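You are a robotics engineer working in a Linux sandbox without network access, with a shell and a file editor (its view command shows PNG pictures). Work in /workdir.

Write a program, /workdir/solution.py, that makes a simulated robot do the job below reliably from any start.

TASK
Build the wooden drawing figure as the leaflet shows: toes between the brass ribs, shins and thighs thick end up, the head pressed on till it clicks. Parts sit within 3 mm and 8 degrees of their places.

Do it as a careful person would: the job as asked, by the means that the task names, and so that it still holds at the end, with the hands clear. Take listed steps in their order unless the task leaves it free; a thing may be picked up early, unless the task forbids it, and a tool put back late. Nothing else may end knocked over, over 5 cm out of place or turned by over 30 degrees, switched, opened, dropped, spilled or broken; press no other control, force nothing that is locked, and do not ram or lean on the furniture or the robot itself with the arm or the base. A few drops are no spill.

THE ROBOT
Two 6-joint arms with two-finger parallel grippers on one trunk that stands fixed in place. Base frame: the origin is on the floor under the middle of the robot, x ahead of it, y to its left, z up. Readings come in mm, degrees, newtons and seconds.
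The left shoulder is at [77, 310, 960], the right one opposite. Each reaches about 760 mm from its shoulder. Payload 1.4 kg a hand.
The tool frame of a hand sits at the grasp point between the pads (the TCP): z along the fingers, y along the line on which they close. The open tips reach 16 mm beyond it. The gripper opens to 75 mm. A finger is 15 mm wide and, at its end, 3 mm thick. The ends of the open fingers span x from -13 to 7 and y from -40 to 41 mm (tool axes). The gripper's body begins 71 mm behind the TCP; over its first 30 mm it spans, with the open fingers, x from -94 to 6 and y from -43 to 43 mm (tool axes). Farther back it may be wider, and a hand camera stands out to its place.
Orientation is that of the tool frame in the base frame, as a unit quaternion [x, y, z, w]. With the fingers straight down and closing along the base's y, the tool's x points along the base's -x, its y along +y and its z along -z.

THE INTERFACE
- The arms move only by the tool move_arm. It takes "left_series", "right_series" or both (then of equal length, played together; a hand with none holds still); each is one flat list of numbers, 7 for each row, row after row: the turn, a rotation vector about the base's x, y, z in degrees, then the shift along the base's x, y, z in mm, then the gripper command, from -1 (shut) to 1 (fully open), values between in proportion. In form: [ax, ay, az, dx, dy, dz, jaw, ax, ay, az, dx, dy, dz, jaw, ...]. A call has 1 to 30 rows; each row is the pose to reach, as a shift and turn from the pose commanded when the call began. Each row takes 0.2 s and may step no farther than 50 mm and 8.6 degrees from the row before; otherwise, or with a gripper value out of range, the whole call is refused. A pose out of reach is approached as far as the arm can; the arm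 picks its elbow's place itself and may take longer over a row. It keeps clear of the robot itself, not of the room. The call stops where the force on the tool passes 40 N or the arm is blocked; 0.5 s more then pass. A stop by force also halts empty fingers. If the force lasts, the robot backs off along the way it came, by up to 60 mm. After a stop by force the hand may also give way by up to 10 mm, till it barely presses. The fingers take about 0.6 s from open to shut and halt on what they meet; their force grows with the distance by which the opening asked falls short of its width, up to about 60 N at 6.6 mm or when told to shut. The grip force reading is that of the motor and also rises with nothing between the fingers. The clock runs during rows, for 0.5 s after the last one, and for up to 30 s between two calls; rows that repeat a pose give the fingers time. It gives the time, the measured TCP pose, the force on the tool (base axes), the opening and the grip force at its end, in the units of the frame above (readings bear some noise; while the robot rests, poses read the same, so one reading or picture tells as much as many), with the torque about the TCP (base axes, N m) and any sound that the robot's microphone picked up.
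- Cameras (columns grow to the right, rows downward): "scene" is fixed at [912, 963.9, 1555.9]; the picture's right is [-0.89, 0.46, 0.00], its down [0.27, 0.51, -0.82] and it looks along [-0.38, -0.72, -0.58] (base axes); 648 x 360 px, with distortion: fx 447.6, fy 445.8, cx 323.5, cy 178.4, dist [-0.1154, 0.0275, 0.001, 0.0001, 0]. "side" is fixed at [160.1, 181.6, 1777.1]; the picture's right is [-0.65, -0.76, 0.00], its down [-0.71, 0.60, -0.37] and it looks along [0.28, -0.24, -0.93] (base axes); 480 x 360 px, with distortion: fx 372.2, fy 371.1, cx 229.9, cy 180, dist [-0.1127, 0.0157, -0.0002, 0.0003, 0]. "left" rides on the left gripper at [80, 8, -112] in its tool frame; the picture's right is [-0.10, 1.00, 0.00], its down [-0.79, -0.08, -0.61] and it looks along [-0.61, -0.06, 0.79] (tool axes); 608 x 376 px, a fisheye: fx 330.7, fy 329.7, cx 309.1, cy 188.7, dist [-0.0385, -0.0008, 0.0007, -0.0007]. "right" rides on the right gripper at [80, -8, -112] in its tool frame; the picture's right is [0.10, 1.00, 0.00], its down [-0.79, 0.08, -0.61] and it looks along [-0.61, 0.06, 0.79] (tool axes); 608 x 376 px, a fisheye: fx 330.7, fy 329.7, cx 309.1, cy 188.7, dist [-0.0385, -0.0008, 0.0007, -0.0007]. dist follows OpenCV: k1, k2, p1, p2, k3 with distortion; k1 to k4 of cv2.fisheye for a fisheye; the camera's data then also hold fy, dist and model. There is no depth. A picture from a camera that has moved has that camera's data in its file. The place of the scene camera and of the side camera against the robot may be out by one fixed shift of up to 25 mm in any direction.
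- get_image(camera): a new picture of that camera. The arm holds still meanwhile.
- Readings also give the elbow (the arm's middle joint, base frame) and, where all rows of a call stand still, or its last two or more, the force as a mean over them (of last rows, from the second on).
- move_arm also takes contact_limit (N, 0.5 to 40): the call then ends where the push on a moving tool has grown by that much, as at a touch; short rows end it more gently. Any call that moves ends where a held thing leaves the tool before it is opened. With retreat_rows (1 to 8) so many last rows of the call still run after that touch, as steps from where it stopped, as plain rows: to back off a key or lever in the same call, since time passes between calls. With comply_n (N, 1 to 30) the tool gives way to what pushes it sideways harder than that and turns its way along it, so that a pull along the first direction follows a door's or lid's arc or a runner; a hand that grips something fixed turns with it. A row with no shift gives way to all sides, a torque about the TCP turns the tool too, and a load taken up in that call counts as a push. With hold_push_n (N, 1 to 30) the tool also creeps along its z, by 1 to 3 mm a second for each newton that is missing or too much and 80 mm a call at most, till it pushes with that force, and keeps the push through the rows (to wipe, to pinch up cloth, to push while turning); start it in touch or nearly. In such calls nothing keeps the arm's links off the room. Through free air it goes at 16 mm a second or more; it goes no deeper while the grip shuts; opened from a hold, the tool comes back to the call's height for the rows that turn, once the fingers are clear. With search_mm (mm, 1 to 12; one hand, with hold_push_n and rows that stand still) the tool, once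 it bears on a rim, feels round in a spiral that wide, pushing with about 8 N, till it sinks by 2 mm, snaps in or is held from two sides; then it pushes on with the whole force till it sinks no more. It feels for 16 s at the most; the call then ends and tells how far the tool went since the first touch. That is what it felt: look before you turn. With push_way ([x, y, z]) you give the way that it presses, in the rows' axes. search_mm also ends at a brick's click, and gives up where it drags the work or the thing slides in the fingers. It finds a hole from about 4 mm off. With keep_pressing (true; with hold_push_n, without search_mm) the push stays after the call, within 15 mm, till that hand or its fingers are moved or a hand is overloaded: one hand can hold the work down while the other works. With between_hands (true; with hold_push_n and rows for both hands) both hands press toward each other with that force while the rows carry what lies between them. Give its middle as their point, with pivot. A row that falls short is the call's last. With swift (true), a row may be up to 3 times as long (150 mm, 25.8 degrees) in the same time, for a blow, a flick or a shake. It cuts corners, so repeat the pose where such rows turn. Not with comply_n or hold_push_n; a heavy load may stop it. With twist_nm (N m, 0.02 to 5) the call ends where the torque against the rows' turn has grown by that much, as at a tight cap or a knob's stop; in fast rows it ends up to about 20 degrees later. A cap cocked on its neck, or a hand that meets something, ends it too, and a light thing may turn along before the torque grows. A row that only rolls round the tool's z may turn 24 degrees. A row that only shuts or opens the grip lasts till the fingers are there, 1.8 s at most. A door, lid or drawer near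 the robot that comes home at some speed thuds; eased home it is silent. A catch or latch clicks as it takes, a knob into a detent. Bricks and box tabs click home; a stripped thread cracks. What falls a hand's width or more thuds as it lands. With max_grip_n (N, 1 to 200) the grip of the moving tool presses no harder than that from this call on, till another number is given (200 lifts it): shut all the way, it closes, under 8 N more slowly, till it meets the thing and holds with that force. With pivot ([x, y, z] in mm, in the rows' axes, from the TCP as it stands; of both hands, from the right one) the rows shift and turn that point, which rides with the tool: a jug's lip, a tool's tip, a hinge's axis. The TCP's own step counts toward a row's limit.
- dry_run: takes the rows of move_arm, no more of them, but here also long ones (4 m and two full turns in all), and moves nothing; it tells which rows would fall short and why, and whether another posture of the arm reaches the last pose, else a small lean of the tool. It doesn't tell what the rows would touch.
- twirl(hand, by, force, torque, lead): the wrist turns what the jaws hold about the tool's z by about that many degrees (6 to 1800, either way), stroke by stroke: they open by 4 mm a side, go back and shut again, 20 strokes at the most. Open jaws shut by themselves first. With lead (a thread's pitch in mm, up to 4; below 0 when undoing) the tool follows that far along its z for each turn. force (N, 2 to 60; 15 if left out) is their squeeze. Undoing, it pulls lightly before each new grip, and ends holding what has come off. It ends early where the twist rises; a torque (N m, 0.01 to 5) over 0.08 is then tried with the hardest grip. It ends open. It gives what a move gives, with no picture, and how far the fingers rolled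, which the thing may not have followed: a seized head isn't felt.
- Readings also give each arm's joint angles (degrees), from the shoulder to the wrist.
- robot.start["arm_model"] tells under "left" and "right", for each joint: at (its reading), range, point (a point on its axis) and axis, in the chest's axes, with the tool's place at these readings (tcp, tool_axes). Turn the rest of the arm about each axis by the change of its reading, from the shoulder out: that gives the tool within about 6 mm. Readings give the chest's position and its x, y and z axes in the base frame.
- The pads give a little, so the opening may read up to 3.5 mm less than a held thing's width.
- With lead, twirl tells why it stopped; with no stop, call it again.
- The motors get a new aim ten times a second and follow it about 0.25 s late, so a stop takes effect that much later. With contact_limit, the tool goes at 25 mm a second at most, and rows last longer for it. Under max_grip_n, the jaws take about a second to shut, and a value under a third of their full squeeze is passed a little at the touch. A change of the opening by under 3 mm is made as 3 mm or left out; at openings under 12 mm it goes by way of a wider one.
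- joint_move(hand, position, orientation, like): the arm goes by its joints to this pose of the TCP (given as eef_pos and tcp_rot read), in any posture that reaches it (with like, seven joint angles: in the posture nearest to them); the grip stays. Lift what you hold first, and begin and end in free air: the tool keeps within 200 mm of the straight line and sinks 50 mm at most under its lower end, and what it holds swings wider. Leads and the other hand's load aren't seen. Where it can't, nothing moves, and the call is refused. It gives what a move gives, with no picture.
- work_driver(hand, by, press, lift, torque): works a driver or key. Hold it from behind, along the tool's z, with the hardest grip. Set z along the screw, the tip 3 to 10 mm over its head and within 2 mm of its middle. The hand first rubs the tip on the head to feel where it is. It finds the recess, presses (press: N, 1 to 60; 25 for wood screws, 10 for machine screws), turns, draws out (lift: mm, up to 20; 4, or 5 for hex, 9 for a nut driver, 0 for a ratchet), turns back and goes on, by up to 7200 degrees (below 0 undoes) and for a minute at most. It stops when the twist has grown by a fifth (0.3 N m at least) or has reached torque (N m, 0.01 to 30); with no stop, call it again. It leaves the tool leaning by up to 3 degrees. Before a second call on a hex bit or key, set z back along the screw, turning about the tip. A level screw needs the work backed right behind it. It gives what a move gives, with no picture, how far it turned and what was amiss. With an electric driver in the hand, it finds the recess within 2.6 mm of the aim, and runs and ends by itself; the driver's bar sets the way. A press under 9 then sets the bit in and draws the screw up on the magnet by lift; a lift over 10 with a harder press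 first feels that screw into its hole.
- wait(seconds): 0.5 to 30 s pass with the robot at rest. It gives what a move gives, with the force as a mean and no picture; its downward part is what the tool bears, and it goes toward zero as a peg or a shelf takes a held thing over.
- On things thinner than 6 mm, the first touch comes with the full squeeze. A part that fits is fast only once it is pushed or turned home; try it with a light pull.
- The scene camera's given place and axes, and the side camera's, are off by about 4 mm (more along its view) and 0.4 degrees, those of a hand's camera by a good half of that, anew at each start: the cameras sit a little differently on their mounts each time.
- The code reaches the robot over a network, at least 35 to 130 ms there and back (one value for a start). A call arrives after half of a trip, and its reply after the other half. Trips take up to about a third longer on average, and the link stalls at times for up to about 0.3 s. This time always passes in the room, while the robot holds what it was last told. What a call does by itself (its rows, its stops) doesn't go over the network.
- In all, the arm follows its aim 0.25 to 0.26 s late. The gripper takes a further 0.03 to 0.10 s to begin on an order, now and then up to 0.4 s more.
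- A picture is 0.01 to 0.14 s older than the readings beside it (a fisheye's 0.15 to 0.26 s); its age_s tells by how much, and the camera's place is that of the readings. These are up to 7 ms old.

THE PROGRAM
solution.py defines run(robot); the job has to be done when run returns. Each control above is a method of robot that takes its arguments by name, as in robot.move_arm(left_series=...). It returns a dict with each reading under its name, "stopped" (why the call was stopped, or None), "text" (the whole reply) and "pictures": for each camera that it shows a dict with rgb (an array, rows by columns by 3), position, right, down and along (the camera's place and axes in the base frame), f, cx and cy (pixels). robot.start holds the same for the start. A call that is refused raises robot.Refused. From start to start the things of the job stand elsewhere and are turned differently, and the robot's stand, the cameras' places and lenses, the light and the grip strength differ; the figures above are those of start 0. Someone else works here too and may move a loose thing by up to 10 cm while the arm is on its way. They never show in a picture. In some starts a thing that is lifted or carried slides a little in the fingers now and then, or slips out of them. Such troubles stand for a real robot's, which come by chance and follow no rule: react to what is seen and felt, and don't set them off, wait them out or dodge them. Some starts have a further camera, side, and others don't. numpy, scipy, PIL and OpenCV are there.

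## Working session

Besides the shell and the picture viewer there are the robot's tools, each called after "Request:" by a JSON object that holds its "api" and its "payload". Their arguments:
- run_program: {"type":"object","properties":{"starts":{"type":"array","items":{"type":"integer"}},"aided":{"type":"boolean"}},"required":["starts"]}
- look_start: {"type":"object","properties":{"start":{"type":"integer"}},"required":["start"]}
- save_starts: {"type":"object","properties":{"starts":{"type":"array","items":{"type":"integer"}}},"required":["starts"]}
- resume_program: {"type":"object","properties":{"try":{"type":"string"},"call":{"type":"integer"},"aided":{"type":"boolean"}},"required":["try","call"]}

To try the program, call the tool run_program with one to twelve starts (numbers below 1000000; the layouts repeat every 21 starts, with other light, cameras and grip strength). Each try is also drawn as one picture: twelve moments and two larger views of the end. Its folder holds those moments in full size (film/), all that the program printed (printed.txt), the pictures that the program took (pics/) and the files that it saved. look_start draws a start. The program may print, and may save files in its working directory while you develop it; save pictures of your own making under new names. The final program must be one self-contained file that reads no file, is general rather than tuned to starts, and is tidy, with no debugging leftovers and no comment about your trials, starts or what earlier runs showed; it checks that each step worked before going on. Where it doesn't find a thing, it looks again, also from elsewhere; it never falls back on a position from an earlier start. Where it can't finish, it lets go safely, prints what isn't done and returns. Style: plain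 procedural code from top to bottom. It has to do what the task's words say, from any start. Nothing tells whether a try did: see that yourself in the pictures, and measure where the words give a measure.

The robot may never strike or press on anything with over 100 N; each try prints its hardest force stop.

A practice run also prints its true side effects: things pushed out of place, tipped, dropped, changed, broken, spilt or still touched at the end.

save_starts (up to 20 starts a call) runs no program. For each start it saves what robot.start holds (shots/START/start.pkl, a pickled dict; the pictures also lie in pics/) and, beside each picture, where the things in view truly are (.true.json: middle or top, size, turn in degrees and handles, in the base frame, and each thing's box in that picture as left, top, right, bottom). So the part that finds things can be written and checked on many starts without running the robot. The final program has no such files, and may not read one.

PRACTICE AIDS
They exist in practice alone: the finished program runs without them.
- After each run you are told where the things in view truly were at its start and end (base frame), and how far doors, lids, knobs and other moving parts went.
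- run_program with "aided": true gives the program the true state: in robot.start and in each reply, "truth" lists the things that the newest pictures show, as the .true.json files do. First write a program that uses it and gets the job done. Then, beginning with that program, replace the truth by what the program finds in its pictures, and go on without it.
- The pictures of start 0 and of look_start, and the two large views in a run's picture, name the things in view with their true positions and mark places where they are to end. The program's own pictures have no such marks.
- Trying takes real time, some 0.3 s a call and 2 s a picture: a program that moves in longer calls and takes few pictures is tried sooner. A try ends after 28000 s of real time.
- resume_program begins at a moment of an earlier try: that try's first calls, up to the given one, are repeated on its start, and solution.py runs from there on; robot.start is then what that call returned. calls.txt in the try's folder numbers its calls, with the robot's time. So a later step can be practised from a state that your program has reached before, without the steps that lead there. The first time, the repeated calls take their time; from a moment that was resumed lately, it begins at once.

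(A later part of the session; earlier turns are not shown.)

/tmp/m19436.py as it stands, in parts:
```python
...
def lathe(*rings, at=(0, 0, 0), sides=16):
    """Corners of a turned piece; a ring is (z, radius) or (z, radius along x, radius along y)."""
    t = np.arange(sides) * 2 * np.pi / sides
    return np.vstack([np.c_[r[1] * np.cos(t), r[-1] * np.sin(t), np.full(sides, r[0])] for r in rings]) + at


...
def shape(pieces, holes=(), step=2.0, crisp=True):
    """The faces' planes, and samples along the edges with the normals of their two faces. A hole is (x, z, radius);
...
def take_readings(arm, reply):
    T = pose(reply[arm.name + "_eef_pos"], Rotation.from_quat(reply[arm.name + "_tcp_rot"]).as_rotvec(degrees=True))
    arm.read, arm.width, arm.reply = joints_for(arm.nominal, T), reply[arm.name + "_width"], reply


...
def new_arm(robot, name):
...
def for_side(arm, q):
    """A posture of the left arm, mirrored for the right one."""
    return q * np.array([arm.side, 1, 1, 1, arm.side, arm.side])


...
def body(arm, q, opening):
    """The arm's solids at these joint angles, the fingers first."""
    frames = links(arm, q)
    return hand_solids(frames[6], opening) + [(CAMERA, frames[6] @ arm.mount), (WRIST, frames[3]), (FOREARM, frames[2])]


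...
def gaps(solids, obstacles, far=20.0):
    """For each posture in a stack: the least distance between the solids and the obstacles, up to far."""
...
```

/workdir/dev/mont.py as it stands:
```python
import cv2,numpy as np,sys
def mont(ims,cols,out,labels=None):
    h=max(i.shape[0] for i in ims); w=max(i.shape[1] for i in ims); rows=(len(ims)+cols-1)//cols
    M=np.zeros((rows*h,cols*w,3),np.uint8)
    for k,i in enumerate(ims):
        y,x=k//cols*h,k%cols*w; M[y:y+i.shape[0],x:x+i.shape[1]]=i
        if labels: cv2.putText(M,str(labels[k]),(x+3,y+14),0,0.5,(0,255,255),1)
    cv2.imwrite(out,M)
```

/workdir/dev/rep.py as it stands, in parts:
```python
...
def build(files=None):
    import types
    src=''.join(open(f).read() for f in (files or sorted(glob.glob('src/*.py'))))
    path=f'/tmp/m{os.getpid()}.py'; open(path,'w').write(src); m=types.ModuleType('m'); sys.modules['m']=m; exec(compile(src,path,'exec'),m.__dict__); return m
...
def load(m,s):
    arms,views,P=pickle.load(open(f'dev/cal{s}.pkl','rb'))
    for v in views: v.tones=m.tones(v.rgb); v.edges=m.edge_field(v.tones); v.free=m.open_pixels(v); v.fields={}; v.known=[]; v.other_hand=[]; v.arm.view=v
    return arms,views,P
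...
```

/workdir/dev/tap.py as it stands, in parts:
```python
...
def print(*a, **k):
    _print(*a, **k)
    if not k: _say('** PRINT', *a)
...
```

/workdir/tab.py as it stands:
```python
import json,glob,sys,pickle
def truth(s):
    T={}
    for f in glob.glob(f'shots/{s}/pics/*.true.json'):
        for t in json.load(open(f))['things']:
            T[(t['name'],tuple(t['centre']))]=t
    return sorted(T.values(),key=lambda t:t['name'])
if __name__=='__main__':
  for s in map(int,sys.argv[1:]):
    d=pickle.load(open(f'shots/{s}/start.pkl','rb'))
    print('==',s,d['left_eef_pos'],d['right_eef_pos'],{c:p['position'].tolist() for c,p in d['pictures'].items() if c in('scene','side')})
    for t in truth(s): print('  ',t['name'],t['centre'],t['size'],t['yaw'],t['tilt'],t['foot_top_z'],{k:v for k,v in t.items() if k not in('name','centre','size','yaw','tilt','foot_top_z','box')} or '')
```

```bash
cd /workdir && grep -c "out of reach" runs/03[678]*/trace.txt runs/04[0125]*/trace.txt | grep -v ":0"; grep -h "out of reach" runs/03[678]*/trace.txt runs/04[0125]*/trace.txt | cut -c1-200; grep -h "PRINT Setback" runs/03[678]*/trace.txt runs/04[0125]*/trace.txt | cut -d: -f2 | sort | uniq -c | sort -rn; cat dev/body.py
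```

```text
runs/038_start19/trace.txt:1
runs/041_start48/trace.txt:3
runs/042_start57/trace.txt:1
runs/045_start63/trace.txt:1
runs/045_start77/trace.txt:2
 380    !! None right hand out of reach, approached as far as the arm can: row 9 (row 9: the arm would meet the robot's body; short by 5.0 mm and 1.0 degrees)
 930    !! None left hand out of reach, approached as far as the arm can: row 2 (row 2: the arm would meet the robot's body; short by 4.0 mm and 0.0 degrees)
 947    !! None left hand out of reach, approached as far as the arm can: row 3 (row 3: the arm would meet the robot's body; short by 19.0 mm and 3.0 degrees)
1067    !! None left hand out of reach, approached as far as the arm can: row 3 (row 3: joint 4 at its end (1 is at the shoulder); short by 7.0 mm and 0.0 degrees)
1204    !! None right hand out of reach, approached as far as the arm can: row 4 (row 4: joint 4 at its end (1 is at the shoulder); short by 8.0 mm and 0.0 degrees)
 755    !! None left hand out of reach, approached as far as the arm can: row 6 (row 6: joint 4 at its end (1 is at the shoulder); short by 5.0 mm and 1.0 degrees)
 394    !! None right hand out of reach, approached as far as the arm can: row 26 (row 26: the arm would meet the robot's body; short by 12.0 mm and 5.0 degrees)
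 419    !! None right hand out of reach, approached as far as the arm can: row 26 (row 26: the arm would meet the robot's body; short by 14.0 mm and 6.0 degrees)
     19  no grip gets a foot to its place
     10  the foot isn't where it was
      9  the left arm finds no free way
      9  the arm isn't where it was
      7  the right arm finds no free way
      6  the right arm was stopped
      5  no chest is to be seen
      5  no arm is to be seen
      4  the head isn't where it was
      4  no grip gets a head to its place
      3  the hand met something beside the ball
      3  the ball isn't where it was
      3  the arm binds in this grip
      2  the waist isn't seen in the hand
      2  the right arm can't reach
      2  the left arm was stopped
      2  the left arm can't reach
      2  the head has moved
      2  the hand met something beside the waist
      2  the chest isn't where it was
      2  the chest isn't seen in the hand
      2  the ball has moved
      2  the ball doesn't go on
      2  the arm doesn't sit right
      2  no grip gets a arm to its place
      1  the hand met something beside the arm
      1  the foot has moved
      1  the foot doesn't sit right
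      1  the chest has moved
      1  the ball isn't seen in the hand
      1  the arm isn't gripped as planned
      1  the arm has moved
      1  no waist is to be seen
      1  no grip gets a shin to its place
      1  no grip gets a chest to its place
      1  no foot is to be seen
import sys,re; sys.path[:0]=['dev']
from rep import *
m=build()
class Rb: pass
for d in sorted(glob.glob('runs/0[2-4]*')):
    try: log=pickle.load(open(d+'/log.pkl','rb'))
    except Exception: continue
    if 'arm_model' not in log[0][2]: continue
    rb=Rb(); rb.start=log[0][2]; arms={n:m.new_arm(rb,n) for n in('left','right')}
    prev=log[0][2]
    for i,(name,k,r) in enumerate(log):
        if isinstance(r,str): 
            print(d[5:],i,name,'REFUSED',r[:150]); continue
        if name=='move_arm' and 'short by' in r['text']:
            side=[x for x in k if x.endswith('series')][0][:-7]; a=arms[side]
            txt=re.findall(r'\(row[^)]*\)?[^)]*\)',r['text'])[0]; row=int(re.findall(r'row (\d+)',txt)[0])
            m.take_readings(a,prev); T0=m.hand_pose(a); rows=np.reshape(k[side+'_series'],(-1,7))[row-1]
            T=m.pose(T0[:3,3]+rows[3:6])@m.pose(turn=rows[:3])@m.pose(-T0[:3,3])@T0; q=m.joints_for(a,T)
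            F=m.links(a,q)
            print(d[5:],i,side,txt[:90],q.round(),'tcp',T[:3,3].round(),'elbow',F[2][:3,3].round(),'wrist',F[3][:3,3].round(),'gap',[round(m.gaps([(f,t[None])],[m.TRUNK],99.)[0]) for f,t in m.body(a,q,75)])
        if 'left_eef_pos' in r: prev=r
```

```bash
cd /workdir && sed -i "s#runs/0\[2-4\]\*#runs/0[34][0-9]*#" dev/body.py && python3 dev/body.py | grep -v REFUSED | grep body | cut -c1-260
```

```text
034_start1 769 right (row 24: the arm would meet the robot's body; short by 17.0 mm and 3.0 degrees) [-58.  29. 143.  35. -68. -89.] tcp [ 262. -366.  799.] elbow [ 137. -426. 1191.] wrist [ 187. -506.  957.] gap [48, 16, 3, -2, 7, 37]
038_start19 379 right (row 9: the arm would meet the robot's body; short by 5.0 mm and 1.0 degrees) [96.  8. 84. 83. 54. 47.] tcp [ 146.    1. 1070.] elbow [  54. -243. 1221.] wrist [  31.    4. 1270.] gap [75, 38, -12, 12, -17, -15]
041_start48 929 left (row 2: the arm would meet the robot's body; short by 4.0 mm and 0.0 degrees) [ -96.   -1.   99.   70.  -56. -100.] tcp [ 137.  -25. 1051.] elbow [  59.  286. 1224.] wrist [  31.   36. 1248.] gap [59, 58, -14, -29, -20, -16]
041_start48 946 left (row 3: the arm would meet the robot's body; short by 19.0 mm and 3.0 degrees) [-99. -17. 109.  68. -60. -99.] tcp [ 138.   21. 1082.] elbow [  69.  355. 1213.] wrist [  28.  111. 1262.] gap [57, 61, 8, -27, -31, 29]
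045_start77 393 right (row 26: the arm would meet the robot's body; short by 12.0 mm and 5.0 degrees) [ 28. -33. 145.  39.  -5.   8.] tcp [ 229. -187.  915.] elbow [ -50. -358. 1181.] wrist [ 171. -241. 1146.] gap [44, 19, 28, 30, 76, 99]
045_start77 418 right (row 26: the arm would meet the robot's body; short by 14.0 mm and 6.0 degrees) [ 28. -34. 145.  40.  -5.   8.] tcp [ 229. -187.  917.] elbow [ -51. -359. 1180.] wrist [ 169. -241. 1147.] gap [43, 18, 29, 31, 77, 99]
```

```bash
cd /workdir && cat > dev/col.py <<'EOF'
import sys,re; sys.path[:0]=['dev']
from rep import *
m=build()
class Rb: pass
COL=m.SimpleNamespace(form=m.shape([m.lathe((933,45),(1030,45),at=(77,y,0),sides=8) for y in(-310,310)],step=25),T=np.eye(4))
out=[]
for d in sorted(glob.glob('runs/04[0125]*')):
    try: log=pickle.load(open(d+'/log.pkl','rb'))
    except Exception: continue
    rb=Rb(); rb.start=log[0][2]; arms={n:m.new_arm(rb,n) for n in('left','right')}
    for side,a in arms.items():
        Q=[]
        for i,(name,k,r) in enumerate(log):
            if name=='move_arm' and not isinstance(r,str) and side+'_series' in k: m.take_readings(a,r); Q.append(np.r_[a.read,i,'short by' in r['text']])
        Q=np.array(Q); G=np.array([m.gaps([s],[COL],99.) for s in m.body(a,Q[:,:6],75)]).T
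        for j in np.argsort(G.min(1))[:2]: out.append((G[j].min().round(),d[5:],side,Q[j].round(),G[j].round()))
for o in sorted(out,key=lambda o:o[0])[:14]: print(*o)
q=np.array([[28,-33,145,39,-5,8.]]); print([m.gaps([s],[COL],99.) for s in m.body(arms['right'],q,75)])
print([m.gaps(m.body(a,m.for_side(a,m.SURVEY),75),[COL],99.) for a in arms.values()])
EOF
python3 dev/col.py
```

```text
2.0 040_start17 left [ -25.  -28.  132.   62.   -4.  -13. 1271.    0.] [73. 70. 73.  2. 85. 99.]
4.0 040_start17 left [ -28.  -36.  134.   59.    0.  -19. 1436.    0.] [77. 56. 60.  4. 72. 90.]
7.0 040_start17 right [  44.  -35.  131.   59.    5.   15. 1564.    0.] [75. 86. 73.  7. 75. 96.]
8.0 041_start50 left [ -32.  -36.  131.   57.   -8.  -19. 1479.    0.] [81. 71. 74.  8. 76. 94.]
8.0 045_start72 right [ 12. -28. 165. -23. -17.  19. 712.   0.] [99. 99. 70. 82.  8. 20.]
11.0 040_start17 right [ 17. -30. 165. -20. -26.  -9. 223.   0.] [99. 99. 66. 68. 11. 20.]
11.0 041_start50 left [ -36.  -36.  130.   63.  -12.  -21. 1264.    0.] [76. 66. 65. 11. 77. 98.]
11.0 042_start59 right [ 16. -29. 164. -20. -27.  -9. 207.   0.] [99. 99. 66. 67. 11. 21.]
11.0 045_start77 right [ 26. -31. 143.  37. -12.   8. 418.   1.] [99. 99. 79. 11. 73. 83.]
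11.0 045_start77 right [ 26. -31. 143.  37. -12.   8. 393.   1.] [99. 99. 79. 11. 74. 83.]
12.0 045_start72 left [ -33.  -41.  132.   66.    1.  -23. 2345.    0.] [76. 37. 39. 12. 74. 90.]
13.0 041_start46 right [ 33. -36. 130.  61.   5.  22. 212.   0.] [62. 87. 64. 13. 74. 97.]
13.0 045_start72 right [-12. -39. 165.   3. -53. -29. 136.   0.] [99. 98. 38. 53. 13. 15.]
14.0 041_start45 left [-32. -34. 130.  63.  -2. -23.  15.   0.] [87. 56. 59. 14. 71. 98.]
[array([86.64]), array([88.84]), array([68.51]), array([5.84]), array([64.98]), array([77.19])]
[array([99.  , 99.  , 99.  , 99.  , 15.02, 46.87, 99.  , 99.  , 99.  , 99.  , 99.  , 99.  , 99.  , 99.  ]), array([99.  , 99.  , 99.  , 99.  , 15.02, 49.65, 99.  , 99.  , 99.  , 99.  , 99.  , 99.  , 99.  , 99.  ])]
```

```bash
cd /workdir; ls; wc -l src/*.py; cat src/g_plan.py
```

```text
__pycache__
cases
dev
pics
runs
shots
solution.py
src
start0
tab.py
tab2.py
trace.txt
   253 src/a_geom.py
   167 src/b_arm.py
   175 src/c_survey.py
   129 src/d_parts.py
   162 src/e_fit.py
   209 src/f_find.py
   338 src/g_plan.py
   192 src/h_look.py
   413 src/i_work.py
  2038 total


# ---------------------------------------------------------------- keeping clear of things

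FOREARM = shape([box((-95, -25), (-38, 38), (-35, 275)), box((-40, 38), (-42, 42), (-40, 40))], step=10)
WRIST = shape([box((-75, 35), (-38, 38), (-32, 106))], step=10)
TRUNK = SimpleNamespace(form=shape([box((-60, 170), (-418, 418), (600, 933)), box((-60, 5), (-50, 50), (933, 1500))], step=25), T=np.eye(4))
MAT_EDGE = shape([box((-127, 127), (-112, 112), (-20, 9))], step=6)


def body(arm, q, opening):
    """The arm's solids at these joint angles, the fingers first."""
    frames = links(arm, q)
    return hand_solids(frames[6], opening) + [(CAMERA, frames[6] @ arm.mount), (WRIST, frames[3]), (FOREARM, frames[2])]


def other_arm(world, arm):
    return world.arms[arm is world.arms[0]]


def arm_things(arm):
    return as_things(body(arm, joints_now(arm), arm.width) + ([(arm.held.form, hand_pose(arm) @ arm.held.in_hand)] if arm.held else []))


def standing(world, but=None):
    return without_item(world.leaflets + world.fixed + [world.stand] + world.built + world.loose, but)


def gaps(solids, obstacles, far=20.0):
    """For each posture in a stack: the least distance between the solids and the obstacles, up to far."""
    least = np.full(len(solids[0][1]), far)
    middles, radii = np.array([middle(other) for other in obstacles]), np.array([other.form.radius for other in obstacles])
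    for form, T in solids:
        near = distance_to(form, carry(inv(T), middles)) - radii < least[:, None]
        for k in np.flatnonzero(near.any(0)):
            rows = np.flatnonzero(near[:, k])
            relative = inv(obstacles[k].T) @ T[rows]
            for a, b, M in ((form, obstacles[k].form, relative), (obstacles[k].form, form, inv(relative))):
                points = carry(M, a.cloud)
                close = np.nonzero(np.maximum(b.bounds[0] - points, points - b.bounds[1]).max(-1) < least[rows, None])
                np.minimum.at(least, rows[close[0]], distance_to(b, points[close]))
    return least


def bottoms(solids):
    return np.min([(T[..., 2, :3] @ form.corners.T).min(-1) + T[..., 2, 3] for form, T in solids], 0)


def ground_gaps(world, solids):
    return np.minimum(bottoms(solids) - world.table, gaps(solids, as_things([(MAT_EDGE, mat.T) for mat in world.mats])))


def room(world, arm, q, opening, obstacles):
    """The arm's clearance in each posture. Its fingertips may go nearer to the table than the rest."""
    solids = body(arm, q, opening)
    return np.min([gaps(solids, obstacles + [TRUNK]), ground_gaps(world, solids[:2]) + 2.5, ground_gaps(world, solids[2:]) - 1.5], 0)


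def travel_room(world, arm, q):
    other = arm_things(other_arm(world, arm))
    least = np.minimum(room(world, arm, q, arm.width, standing(world)), gaps(body(arm, q, arm.width), other, 45.0) - 25)
    if arm.held:
        load = [(arm.held.form, tool(arm, q) @ arm.held.in_hand)]
        least = np.min([least, gaps(load, standing(world) + other + [TRUNK]), ground_gaps(world, load)], 0)
    return least


def route(world, arm, goal):
    """The shortest way through a few joint postures that keeps clear of everything, or None. The way that the arm came by is favoured."""
    ends = np.array([joints_now(arm), goal])
    hands, end_room = tool(arm, ends), travel_room(world, arm, ends)
    backed = [raised(hands, up) @ pose((0, 0, -back)) for up, back in ((30, 0), (70, 0), (130, 0), (0, 40), (30, 70), (80, 60), (0, 110))]
    spread = np.vstack([joints_for(arm, np.vstack(backed)), for_side(arm, SURVEY), [for_side(arm, HOME)],
                        np.linspace(*ends, 50) + world.dice.normal((0, -15, 0, 0, 0, 0), (15, 12, 15, 20, 15, 25), (50, 6))])
    nodes, back = np.vstack([ends, *arm.came_by, spread[freedom(arm, spread) > 2]]), np.r_[0, 2:len(arm.came_by) + 2]
    costs, checked = norm((nodes[:, None] - nodes) * (8, 7, 6, 4, 3, 2)) + 30, set()
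    costs[back[1:], back[:-1]] *= 0.7
    for attempt in range(150):
        lengths, before = sparse.csgraph.dijkstra(costs, indices=1, return_predecessors=True)
        if not np.isfinite(lengths[0]):
            break
        way = [0]
        while way[-1] != 1:
            way.append(before[way[-1]])
        leg = next((leg for leg in zip(way, way[1:]) if leg not in checked), None)
        if leg is None:
            return nodes[way[1:]]
        steps = in_steps(arm, nodes[list(leg)], 10)
        from_ends = norm(tool(arm, steps)[:, None, :3, 3] - hands[:, :3, 3])
        checked.add(leg)
        if (travel_room(world, arm, steps) < np.minimum((end_room - 2 + 0.1 * np.maximum(from_ends - 15, 0)).min(1), 15)).any():
            costs[leg], costs[leg[::-1]] = np.inf, np.inf
            costs[list(leg)] += 60
            if attempt == 0:
                costs[2 + np.flatnonzero(travel_room(world, arm, nodes[2:]) < 8)] = np.inf
    return None


# ---------------------------------------------------------------- choosing grips

def grips_at(place, headings, width, cost=0.0, lean=(0, 0, 0)):
    """Hand poses in a part's frame that close on a place: from all round the line of closing, deep in the jaws or at their tips."""
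    depths = ((-1.5, 0, 5), 0), ((0, 0, 10), 0.3), ((1.2, 0, 12.5), 1)
    return [SimpleNamespace(T=pose(place, lean) @ spin("z", heading) @ spin("y", 180 - pitch) @ pose(np.negative(at)),
                            at=at, width=width, cost=cost + shallow)
            for heading in headings for pitch in np.arange(-180, 180, 6) for at, shallow in depths]


def end_to_end(length):
    return grips_at((0, 0, length / 2), [0], length, 4, (90, 0, 0))


GRIPS = {"foot": grips_at((0, -4, 7.5), (90, 270), 18) + grips_at((0, -18, 6), (90, 270), 17, 5) + grips_at((0, -13.6, 5), (0, 180), 45, 8),
         "shin": grips_at((0, 0, 30.6), [0], 17.4) + end_to_end(41),
         "ball": grips_at((0, 0, 6.4), [0], 18) + grips_at((0, 0, 6.4), [0], 18, 3, (25, 0, 0)) + end_to_end(12.8),
         "thigh": grips_at((0, 0, 39), [0], 26.4) + end_to_end(54),
         "pelvis": grips_at((0, 0, 12), [0], 29.4) + grips_at((0, 0, 55), (0, 90), 4.8, 0.5),
         "waist": grips_at((0, 0, 8), [0], 26) + grips_at((0, 0, 8), [0], 26, 3, (25, 0, 0)) + end_to_end(16),
         "chest": grips_at((0, 0, 31), [0], 32.4) + grips_at((0, 0, 56.5), (30, 60, 90, 120, 150), 12.2, 3) + end_to_end(58),
         "arm": grips_at((0, 0, 7.3), (0, 180), 21.6) + grips_at((0, 0, 7.3), (-25, 25, 155, 205), 21.6, 5)
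         + grips_at((15.5, 0, 0), (0, 180), 16.8, 1.5) + grips_at((23.1, 0, -35), np.arange(0, 360, 15), 12.9, 2, (0, -11.8, 0)),
         "head": grips_at((0, 0, 20), [0], 26.8) + end_to_end(36)}
ALL_ROUND = spin("z", np.arange(0, 360, 15))
SAME = {"foot": spin("z", [0]), "arm": spin("z", [0]), "pelvis": spin("z", [0, 180]), "chest": spin("z", [0, 180]),
        "shin": ALL_ROUND, "thigh": ALL_ROUND, "head": ALL_ROUND,
        **{kind: np.vstack([ALL_ROUND, turned_about(FORMS[kind].middle, OVER) @ ALL_ROUND]) for kind in ("ball", "waist")}}


def nearest_fit(item, T):
    """Of the poses that are as good as T for a part, the one that it has to turn least for."""
    turns = turn_of(T @ SAME[item.kind] @ inv(item.T))
    k = norm(turns).argmin()
    return turned_about(T[:3, 3], -turns[k] * UP * (item.kind in ROUND)) @ T @ SAME[item.kind][k]


@cache
def usable_grips(kind):
    """The grips in which the hand doesn't hit the part, even if it is a little off.
    passes is how far up the bore's line a rod gets before it meets the hand."""
    usable, rods, errors = [], np.arange(-20, 161, 4), pose([(0, 0, 0), (0, 0, 0), (2.5, 0, 0), (-2.5, 0, 0), (0, 0, 2.5)])
    for grip in GRIPS[kind]:
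        solids = hand_solids(grip.T @ errors, grip.width + np.array([SLACK, 0, 0, 0, 0]))
        if (gaps(solids, [thing(kind, np.eye(4))], 3.0) > (2.5, -0.8, -0.8, -0.8, -0.8)).all():
            met = np.min([distance_to(form, carry(inv(T[1]), rods[:-1, None] * UP)) for form, T in solids], 0) < 4
            usable.append(changed(grip, passes=rods[np.r_[met, True].argmax()]))
    return usable


def way_off(kind, grip, hand):
    """The direction in which the open hand gets clear of a part: upward if it can, else backward."""
    solids = hand_solids(raised(hand, np.arange(0, RISE + 1, 4)), grip.width + SLACK)
    return UP if gaps(solids, [thing(kind, hand @ inv(grip.T))], 3.0).min() > 2.4 else -hand[:3, 2]


def free_spots(world, item):
    """Roomy, bare places, well inside what is known to be table, where a part could be set down."""
    known = np.vstack([carry(mat.T, mat.form.corners)[:, :2] for mat in world.mats] + [place[None, :2] for place in world.vacated])
    bare = cv2.dilate(world.marks, disc(17))[::6, ::6] < 0.25 + 0.2 * world.setbacks
    fence, grid = ConvexHull(known).equations, table_grid(2)[::6, ::6][bare]
    grid = grid[(grid @ fence[:, :2].T + fence[:, 2]).max(1) < -5]
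    levels = surface(world, grid[:, None] + lattice((-1, 0, 1), (-1, 0, 1)) * (12 + min(item.form.radius, 35)))
    grid = np.c_[grid, levels[:, 4]][np.ptp(levels, axis=1) == 0]
    space = np.min([distance_to(other.form, carry(inv(other.T), grid + 8 * UP)) for other in standing(world, item)], 0)
    grid, scores, spots = grid[space > 40], (np.minimum(space, 110) - 0.1 * np.abs(grid[:, 1]) - 0.1 * grid[:, 0])[space > 40], []
    while len(spots) < 8 and len(grid):
        spots.append(grid[scores.argmax()])
        grid, scores = grid[norm(grid - spots[-1]) > 80], scores[norm(grid - spots[-1]) > 80]
    return spots


def rest_poses(world, item, on_its_side):
    """Poses in which a part could be set down: upright, as it lay before, and on its side if that is asked for or it can't stand."""
    spots, turns = pose(np.reshape(free_spots(world, item), (-1, 1, 3))), lying(item.kind)
    upright, others = turns[turns[:, 2, 2] > 0.99][:20 // min(len(SAME[item.kind]), 2)], turns[np.abs(turns[:, 2, 2]) < 0.2]
    if item.kind == "arm":
        others = np.vstack([others[::4] @ spin("z", roll) for roll in ((0, -50, 50) if on_its_side else [0])])
    else:
        others = others[::2] if on_its_side else others[:0]
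    lay = thing(item.kind, item.T if item.lay is None else item.lay)
    if lay.T[2, 2] < 0.99 and lowest(lay) < world.table + 14:
        others = np.vstack([others, spin("z", np.arange(0, 360, 36)) @ lay.T])
    return [*(spots @ upright).reshape(-1, 4, 4), *(spots[:3] @ on_floor(item.form, others)).reshape(-1, 4, 4)]


def least_room(world):
    return 2.4 - 0.5 * min(world.setbacks, 3)


def may_hold(world, arm, item, hands, openings):
    """The arm's clearance with the hand in each of these poses; none out of reach."""
    q, space = joints_for(arm, hands), np.zeros(len(hands))
    usable = freedom(arm, q) > 2
    space[usable] = room(world, arm, q[usable], np.broadcast_to(openings, len(q))[usable], standing(world, item))
    return space * (space > least_room(world))


def try_hold(world, arm, item, grip, hand, top, place):
    """Checks the hand's ways to and from a hold at the part's own place (0), its seat (1) or another.
    Gives its cost and how far above it the hand has to stop."""
    heights, way = np.linspace(top, 0, int(top / 4) + 2), way_off(item.kind, grip, hand)
    space = np.minimum.accumulate(may_hold(world, arm, item, raised(hand, heights), grip.width + SLACK * (way is UP)))
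    if way is not UP:
        backing = pose(np.linspace(0, RISE, 11)[:, None] * way) @ hand
        space = np.minimum(space, may_hold(world, arm, item, backing, grip.width + SLACK).min())
    if place == 0 and on_pin(item):
        space = np.minimum(space, may_hold(world, arm, item, raised(straightened(item, hand), heights), grip.width).min())
    may_stop = (space > 0) & ((heights == 0) | (place == 1 and way is UP) & (heights <= top - HOVER - 30))
    costs = np.where(may_stop, 6 / np.clip(space, 0.5, 6) - 1 + 0.03 * heights + (way is not UP), np.inf)
    return costs.min(), heights[costs.argmin()]


def first_guess(world, arm, item, place, in_part, top, most_askew):
    """For each of these hand poses on a part at a place: the cost of the arm's posture;
    infinite out of reach or where the table is in the way."""
    upward, costs = place[2] @ in_part, np.full(in_part.shape[:2], np.inf)
    sane = (upward[..., 2] < 0.3) & (np.abs(upward[..., 1]) < most_askew)
    hands, floor = place @ in_part[sane], min(surface(world, place[:3, 3]), lowest(thing(item.kind, place))) + least_room(world)
    solids = hand_solids(hands, 30) + [(CAMERA, hands @ arm.mount)]
    clear = (bottoms(solids[:2]) + 2.5 > floor) & (bottoms(solids[2:]) - 1.5 > world.table + least_room(world))
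    sane[sane], hands = clear, hands[clear]
    free = np.min([freedom(arm, joints_for(arm, raised(hands, height))) for height in (top, max(top - RISE, 0))], 0)
    costs[sane] = np.where(free > 2, 8 / np.maximum(free, 2) + 2 * np.abs(hands[:, 2, 1]), np.inf)
    return costs


def cheapest_chain(costs, grip_cost, detours, goals):
    """The holds (arm, place, grip, turn) of the cheapest carries from place 0 to one of the goals, and their cost."""
    holds = costs.min(-1) + grip_cost / 2
    onward, legs = np.where(goals, 0, np.inf), []
    for _ in range(detours + 1):
        ahead = holds + onward[:, None]
        total = (holds + ahead.min(1)[:, None]).transpose(1, 0, 2).reshape(len(onward), -1)
        legs.insert(0, (total.argmin(1), ahead.argmin(1)))
        onward = np.r_[np.inf, np.inf, total.min(1)[2:]]
    here, chain = 0, []
    for choice, target in legs:
        a, g = divmod(choice[here], len(grip_cost))
        chain += [(a, place, g, costs[a, place, g].argmin()) for place in (here, target[a, g])]
        here = target[a, g]
    return chain, total[0].min()


def plan_move(world, item, seat, detours, later=None):
    """The cheapest way to get a part to a seat, with so many stops on the table; with no seat, to any free spot.
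    Gives its first carry, or None. later: the world in which the part is to go on from its first stop."""
    holder, later = next((arm for arm in world.arms if arm.held is item), None), later or world
    grips = ([changed(item.grip, T=inv(item.in_hand))] if holder else []) + usable_grips(item.kind)
    grip_cost, passes, widths = np.array([(grip.cost + world.setbacks * world.dice.random(), grip.passes, grip.width) for grip in grips]).T
    rests = rest_poses(later, item, detours != 1) if detours or not seat else []
    places = np.array([item.T, seat_pose(later, seat) if seat else item.T] + rests)
    tops, number = np.r_[item.rise, seat.lift + HOVER if seat else RISE, np.full(len(places) - 2, RISE)], np.arange(len(places))
    in_part = SAME[item.kind] @ np.array([grip.T for grip in grips])[:, None]
    costs = np.float32([[first_guess(world, arm, item, places[n], in_part, tops[n], 0.7 if n < 2 else 0.5) for n in number]
                        for arm in world.arms])
    early_stop = np.where(passes > 0, 0.02 * np.maximum(tops[1] - HOVER - passes, 0), np.inf)
    costs[:, 1] += early_stop[:, None]
    costs[:, 2:] += 4 * (places[2:, 2, 2] < 0.99)[:, None, None]
    stops, screened = np.full_like(costs, np.nan), np.zeros(costs.shape, bool)
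    if holder:
        costs[:, 0], hold = np.inf, (int(holder is world.arms[1]), 0, 0, 0)
        costs[hold], stops[hold] = 0, 0
    for tried in range(600):
        wary_costs = np.where(np.isnan(stops), costs + 0.01 * tried, costs)
        chain, cost = cheapest_chain(wary_costs, grip_cost, detours, number == 1 if seat else number > 1)
        if not np.isfinite(cost):
            break
        hold = next((hold for hold in chain if np.isnan(stops[hold])), None)
        if hold is None:
            start, end = [places[place] @ in_part[g, t] for _, place, g, t in chain[:2]]
            return SimpleNamespace(arm=world.arms[chain[0][0]], item=item, seat=None if detours else seat, grip=grips[chain[0][2]],
                                   cost=cost, start=start, end=end, stop=stops[chain[1]])
        a, place, g, t = hold
        scene, arm = later if place else world, world.arms[a]
        extra, stops[hold] = try_hold(scene, arm, item, grips[g], places[place] @ in_part[g, t], tops[place], place)
        costs[hold] += max(extra - (early_stop[g] if place == 1 else 0), 0)
        if extra == np.inf:
            rivals = np.where(screened[a, place], np.inf, costs[a, place] + grip_cost[:, None])
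            g, t = np.nonzero(rivals < np.sort(rivals, None)[100])
            highest_stop = max(tops[1] - HOVER - 30, 0) * (place == 1)
            blocked = may_hold(scene, arm, item, raised(places[place], highest_stop) @ in_part[g, t], widths[g] + SLACK) == 0
            screened[a, place, g, t], costs[a, place, g[blocked], t[blocked]] = True, np.inf
    return None


# for each kind: the spot to push at, and a second one for small twists; along which of its axes; and how far past the goal
NUDGES = {"foot": ([(0, -26, 5.2), (0, -35, 3.5)], 0, 2.3), "chest": ([(40, 0, 23)], 1, 0.6), "arm": ([(0, 0, 3)], 1, 0.3)}
TIPS = np.array([spin("z", heading) @ spin("y", pitch) @ spin("z", roll) @ pose((0, 0, -13))
                 for heading, pitch, roll in lattice(np.arange(0, 360, 15), np.arange(93, 256, 9), (-20, 0, 20))])
TIPS = raised(TIPS, -bottoms(hand_solids(TIPS, 1)[:2]))


def nudges_at(world, arm, item, same, spot):
    """Ways in which nearly shut fingertips can push at a spot of a seated part till that sits straight, the easiest first."""
    (_, axis, past), goal, shifts = NUDGES[item.kind], thing(item.kind, settled(world, item.seat, True) @ same), np.arange(45, 0, -0.5)
    out = goal.T[:3, axis] * np.sign((carry(item.T @ same, spot) - carry(goal.T, spot)) @ goal.T[:3, axis])
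    costs = first_guess(world, arm, item, goal.T, pose(spot) @ TIPS[:, None], RISE, 1)[:, 0]
    for k in np.argsort(costs)[:np.isfinite(costs).sum()]:
        hands = pose(np.outer(shifts, out)) @ goal.T @ pose(spot) @ TIPS[k]
        touch, start = [(gaps(hand_solids(hands, 1), [part], 5.0) < gap).argmax() for part, gap in ((goal, 0), (item, 3.5))]
        end = pose(-past * (1 + 0.4 * item.nudges) * out) @ hands[touch]
        grip = SimpleNamespace(T=inv(item.T) @ hands[start], width=1 - SLACK)
        at_tips = distance_to(goal.form, carry(inv(goal.T) @ hands[touch], (0, 0, 12))) < 7.5
        if 0 < start < touch and at_tips and may_hold(world, arm, item, end[None], 1)[0]:
            if (cost := costs[k] + try_hold(world, arm, item, grip, hands[start], RISE, 2)[0]) < np.inf:
                yield SimpleNamespace(arm=arm, item=item, grip=grip, start=hands[start], stroke=np.array([end, hands[start]]), cost=cost)


def drags_at(world, arm, item):
    """Ways in which the fingertips can press on a seated foot's toe and drag it straight, for when they don't fit in beside it."""
    spot = np.array([0, -25, 9.2])
    shift = pose((carry(settled(world, item.seat, True), spot) - carry(item.T, spot)) * (1.2, 1.2, 0))
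    costs = first_guess(world, arm, item, item.T, pose(spot) @ TIPS[:, None], RISE, 1)[:, 0]
    for k in np.argsort(costs)[:np.isfinite(costs).sum()]:
        touch = item.T @ pose(spot) @ TIPS[k]
        start, pressed = raised(touch, (4, -12))
        grip = SimpleNamespace(T=inv(item.T) @ start, width=1 - SLACK)
        if distance_to(item.form, carry(inv(item.T) @ touch, (0, 0, 15))) < 4 and gaps(hand_solids(touch[None], 1), [item])[0] > -0.5:
            if (cost := costs[k] + sum(try_hold(world, arm, item, grip, hand, RISE, 2)[0] for hand in (touch, shift @ touch))) < np.inf:
                stroke = np.array([pressed, shift @ pressed, shift @ start])
                yield SimpleNamespace(arm=arm, item=item, grip=grip, start=start, stroke=stroke, cost=cost)


def plan_nudge(world, item):
    spots = NUDGES[item.kind][0][:1 if abs(twist(world, item)) > 25 else 2]
    searches = [[nudges_at(world, arm, item, same, spot) for arm, same in product(world.arms, SAME[item.kind])] for spot in spots]
    for ways in searches + [[drags_at(world, arm, item) for arm in world.arms if item.kind == "foot"]]:
        if plans := [plan for way in ways for plan in islice(way, 15)]:
            return min(plans, key=lambda plan: plan.cost)
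    return None


def foreseen(world, step):
    """The world with the figure built up to a step."""
    later = changed(world, built=list(world.built))
    while (seat := open_seats(later)[0]) is not step[0]:
        later.built.append(thing(seat.kind, seat_pose(later, seat)))
        later.built[-1].seat = seat
    return later
```

```bash
cd /workdir; cat dev/ar.py; cat dev/ed.py; cat dev/mk.sh; ls runs | tail -30
```

```text
import sys; sys.path[:0]=['dev']
from rep import *
m=build(); globals().update({k:v for k,v in vars(m).items() if not k.startswith('__')})
def show(p): return p and (p.arm.name,round(p.cost,1),p.grip.width,p.start[:3,3].round(),p.start[:3,2].round(2),p.end[:3,3].round(),p.end[:3,2].round(2))
w=snapshot(m,'045_start72',952); w.built[-1].checked=True
print([(i.kind,middle(i).round()) for i in w.loose+w.fixed+w.leaflets])
it=[i for i in w.loose if i.kind=='arm'][0]; it.T=pose((495.9,-378.8,848.6))@spin('z',-89.4)@spin('y',3.6); seat=open_seats(w)[0]
for sb in (0,1,2,3):
    w.setbacks=sb; t=time.time(); print(sb,show(plan_move(w,it,seat,0)),round(time.time()-t))
w.setbacks=0
w2=changed(w,loose=[it]); print('nohead',show(plan_move(w2,it,seat,0)))
w2=changed(w,leaflets=[]); print('noleaf',show(plan_move(w2,it,seat,0)))
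w2=changed(w,fixed=[]); print('noholder',show(plan_move(w2,it,seat,0)))
w2=changed(w,built=[b for b in w.built if b.kind in BASES]); print('nolegs',show(plan_move(w2,it,seat,0)))
for d in (1,2): t=time.time(); print(d,show(plan_move(w,it,seat,d)),round(time.time()-t))
def sub(f,a,b,n=1):
    f='/workdir/src/'+f if '/' not in f else f
    s=open(f).read(); assert s.count(a)>=1,(f,a); open(f,'w').write(s.replace(a,b) if n==0 else s.replace(a,b,n))
def between(f,a,b,new):
    f='/workdir/src/'+f if '/' not in f else f
    s=open(f).read(); i=s.index(a); j=s.index(b,i+1) if b else len(s); open(f,'w').write(s[:i]+new+s[j:])
cd /workdir; cat src/*.py dev/tap.py $1 > solution.py; python3 -m py_compile solution.py
038_start20
039_start1
039_start11
039_start16
039_start17
039_start19
040_start1
040_start11
040_start16
040_start17
040_start19
041_start44
041_start45
041_start46
041_start48
041_start50
042_start54
042_start55
042_start57
042_start59
042_start67
043_start67
044_start67
045_start63
045_start68
045_start70
045_start72
045_start73
045_start77
tmp
```

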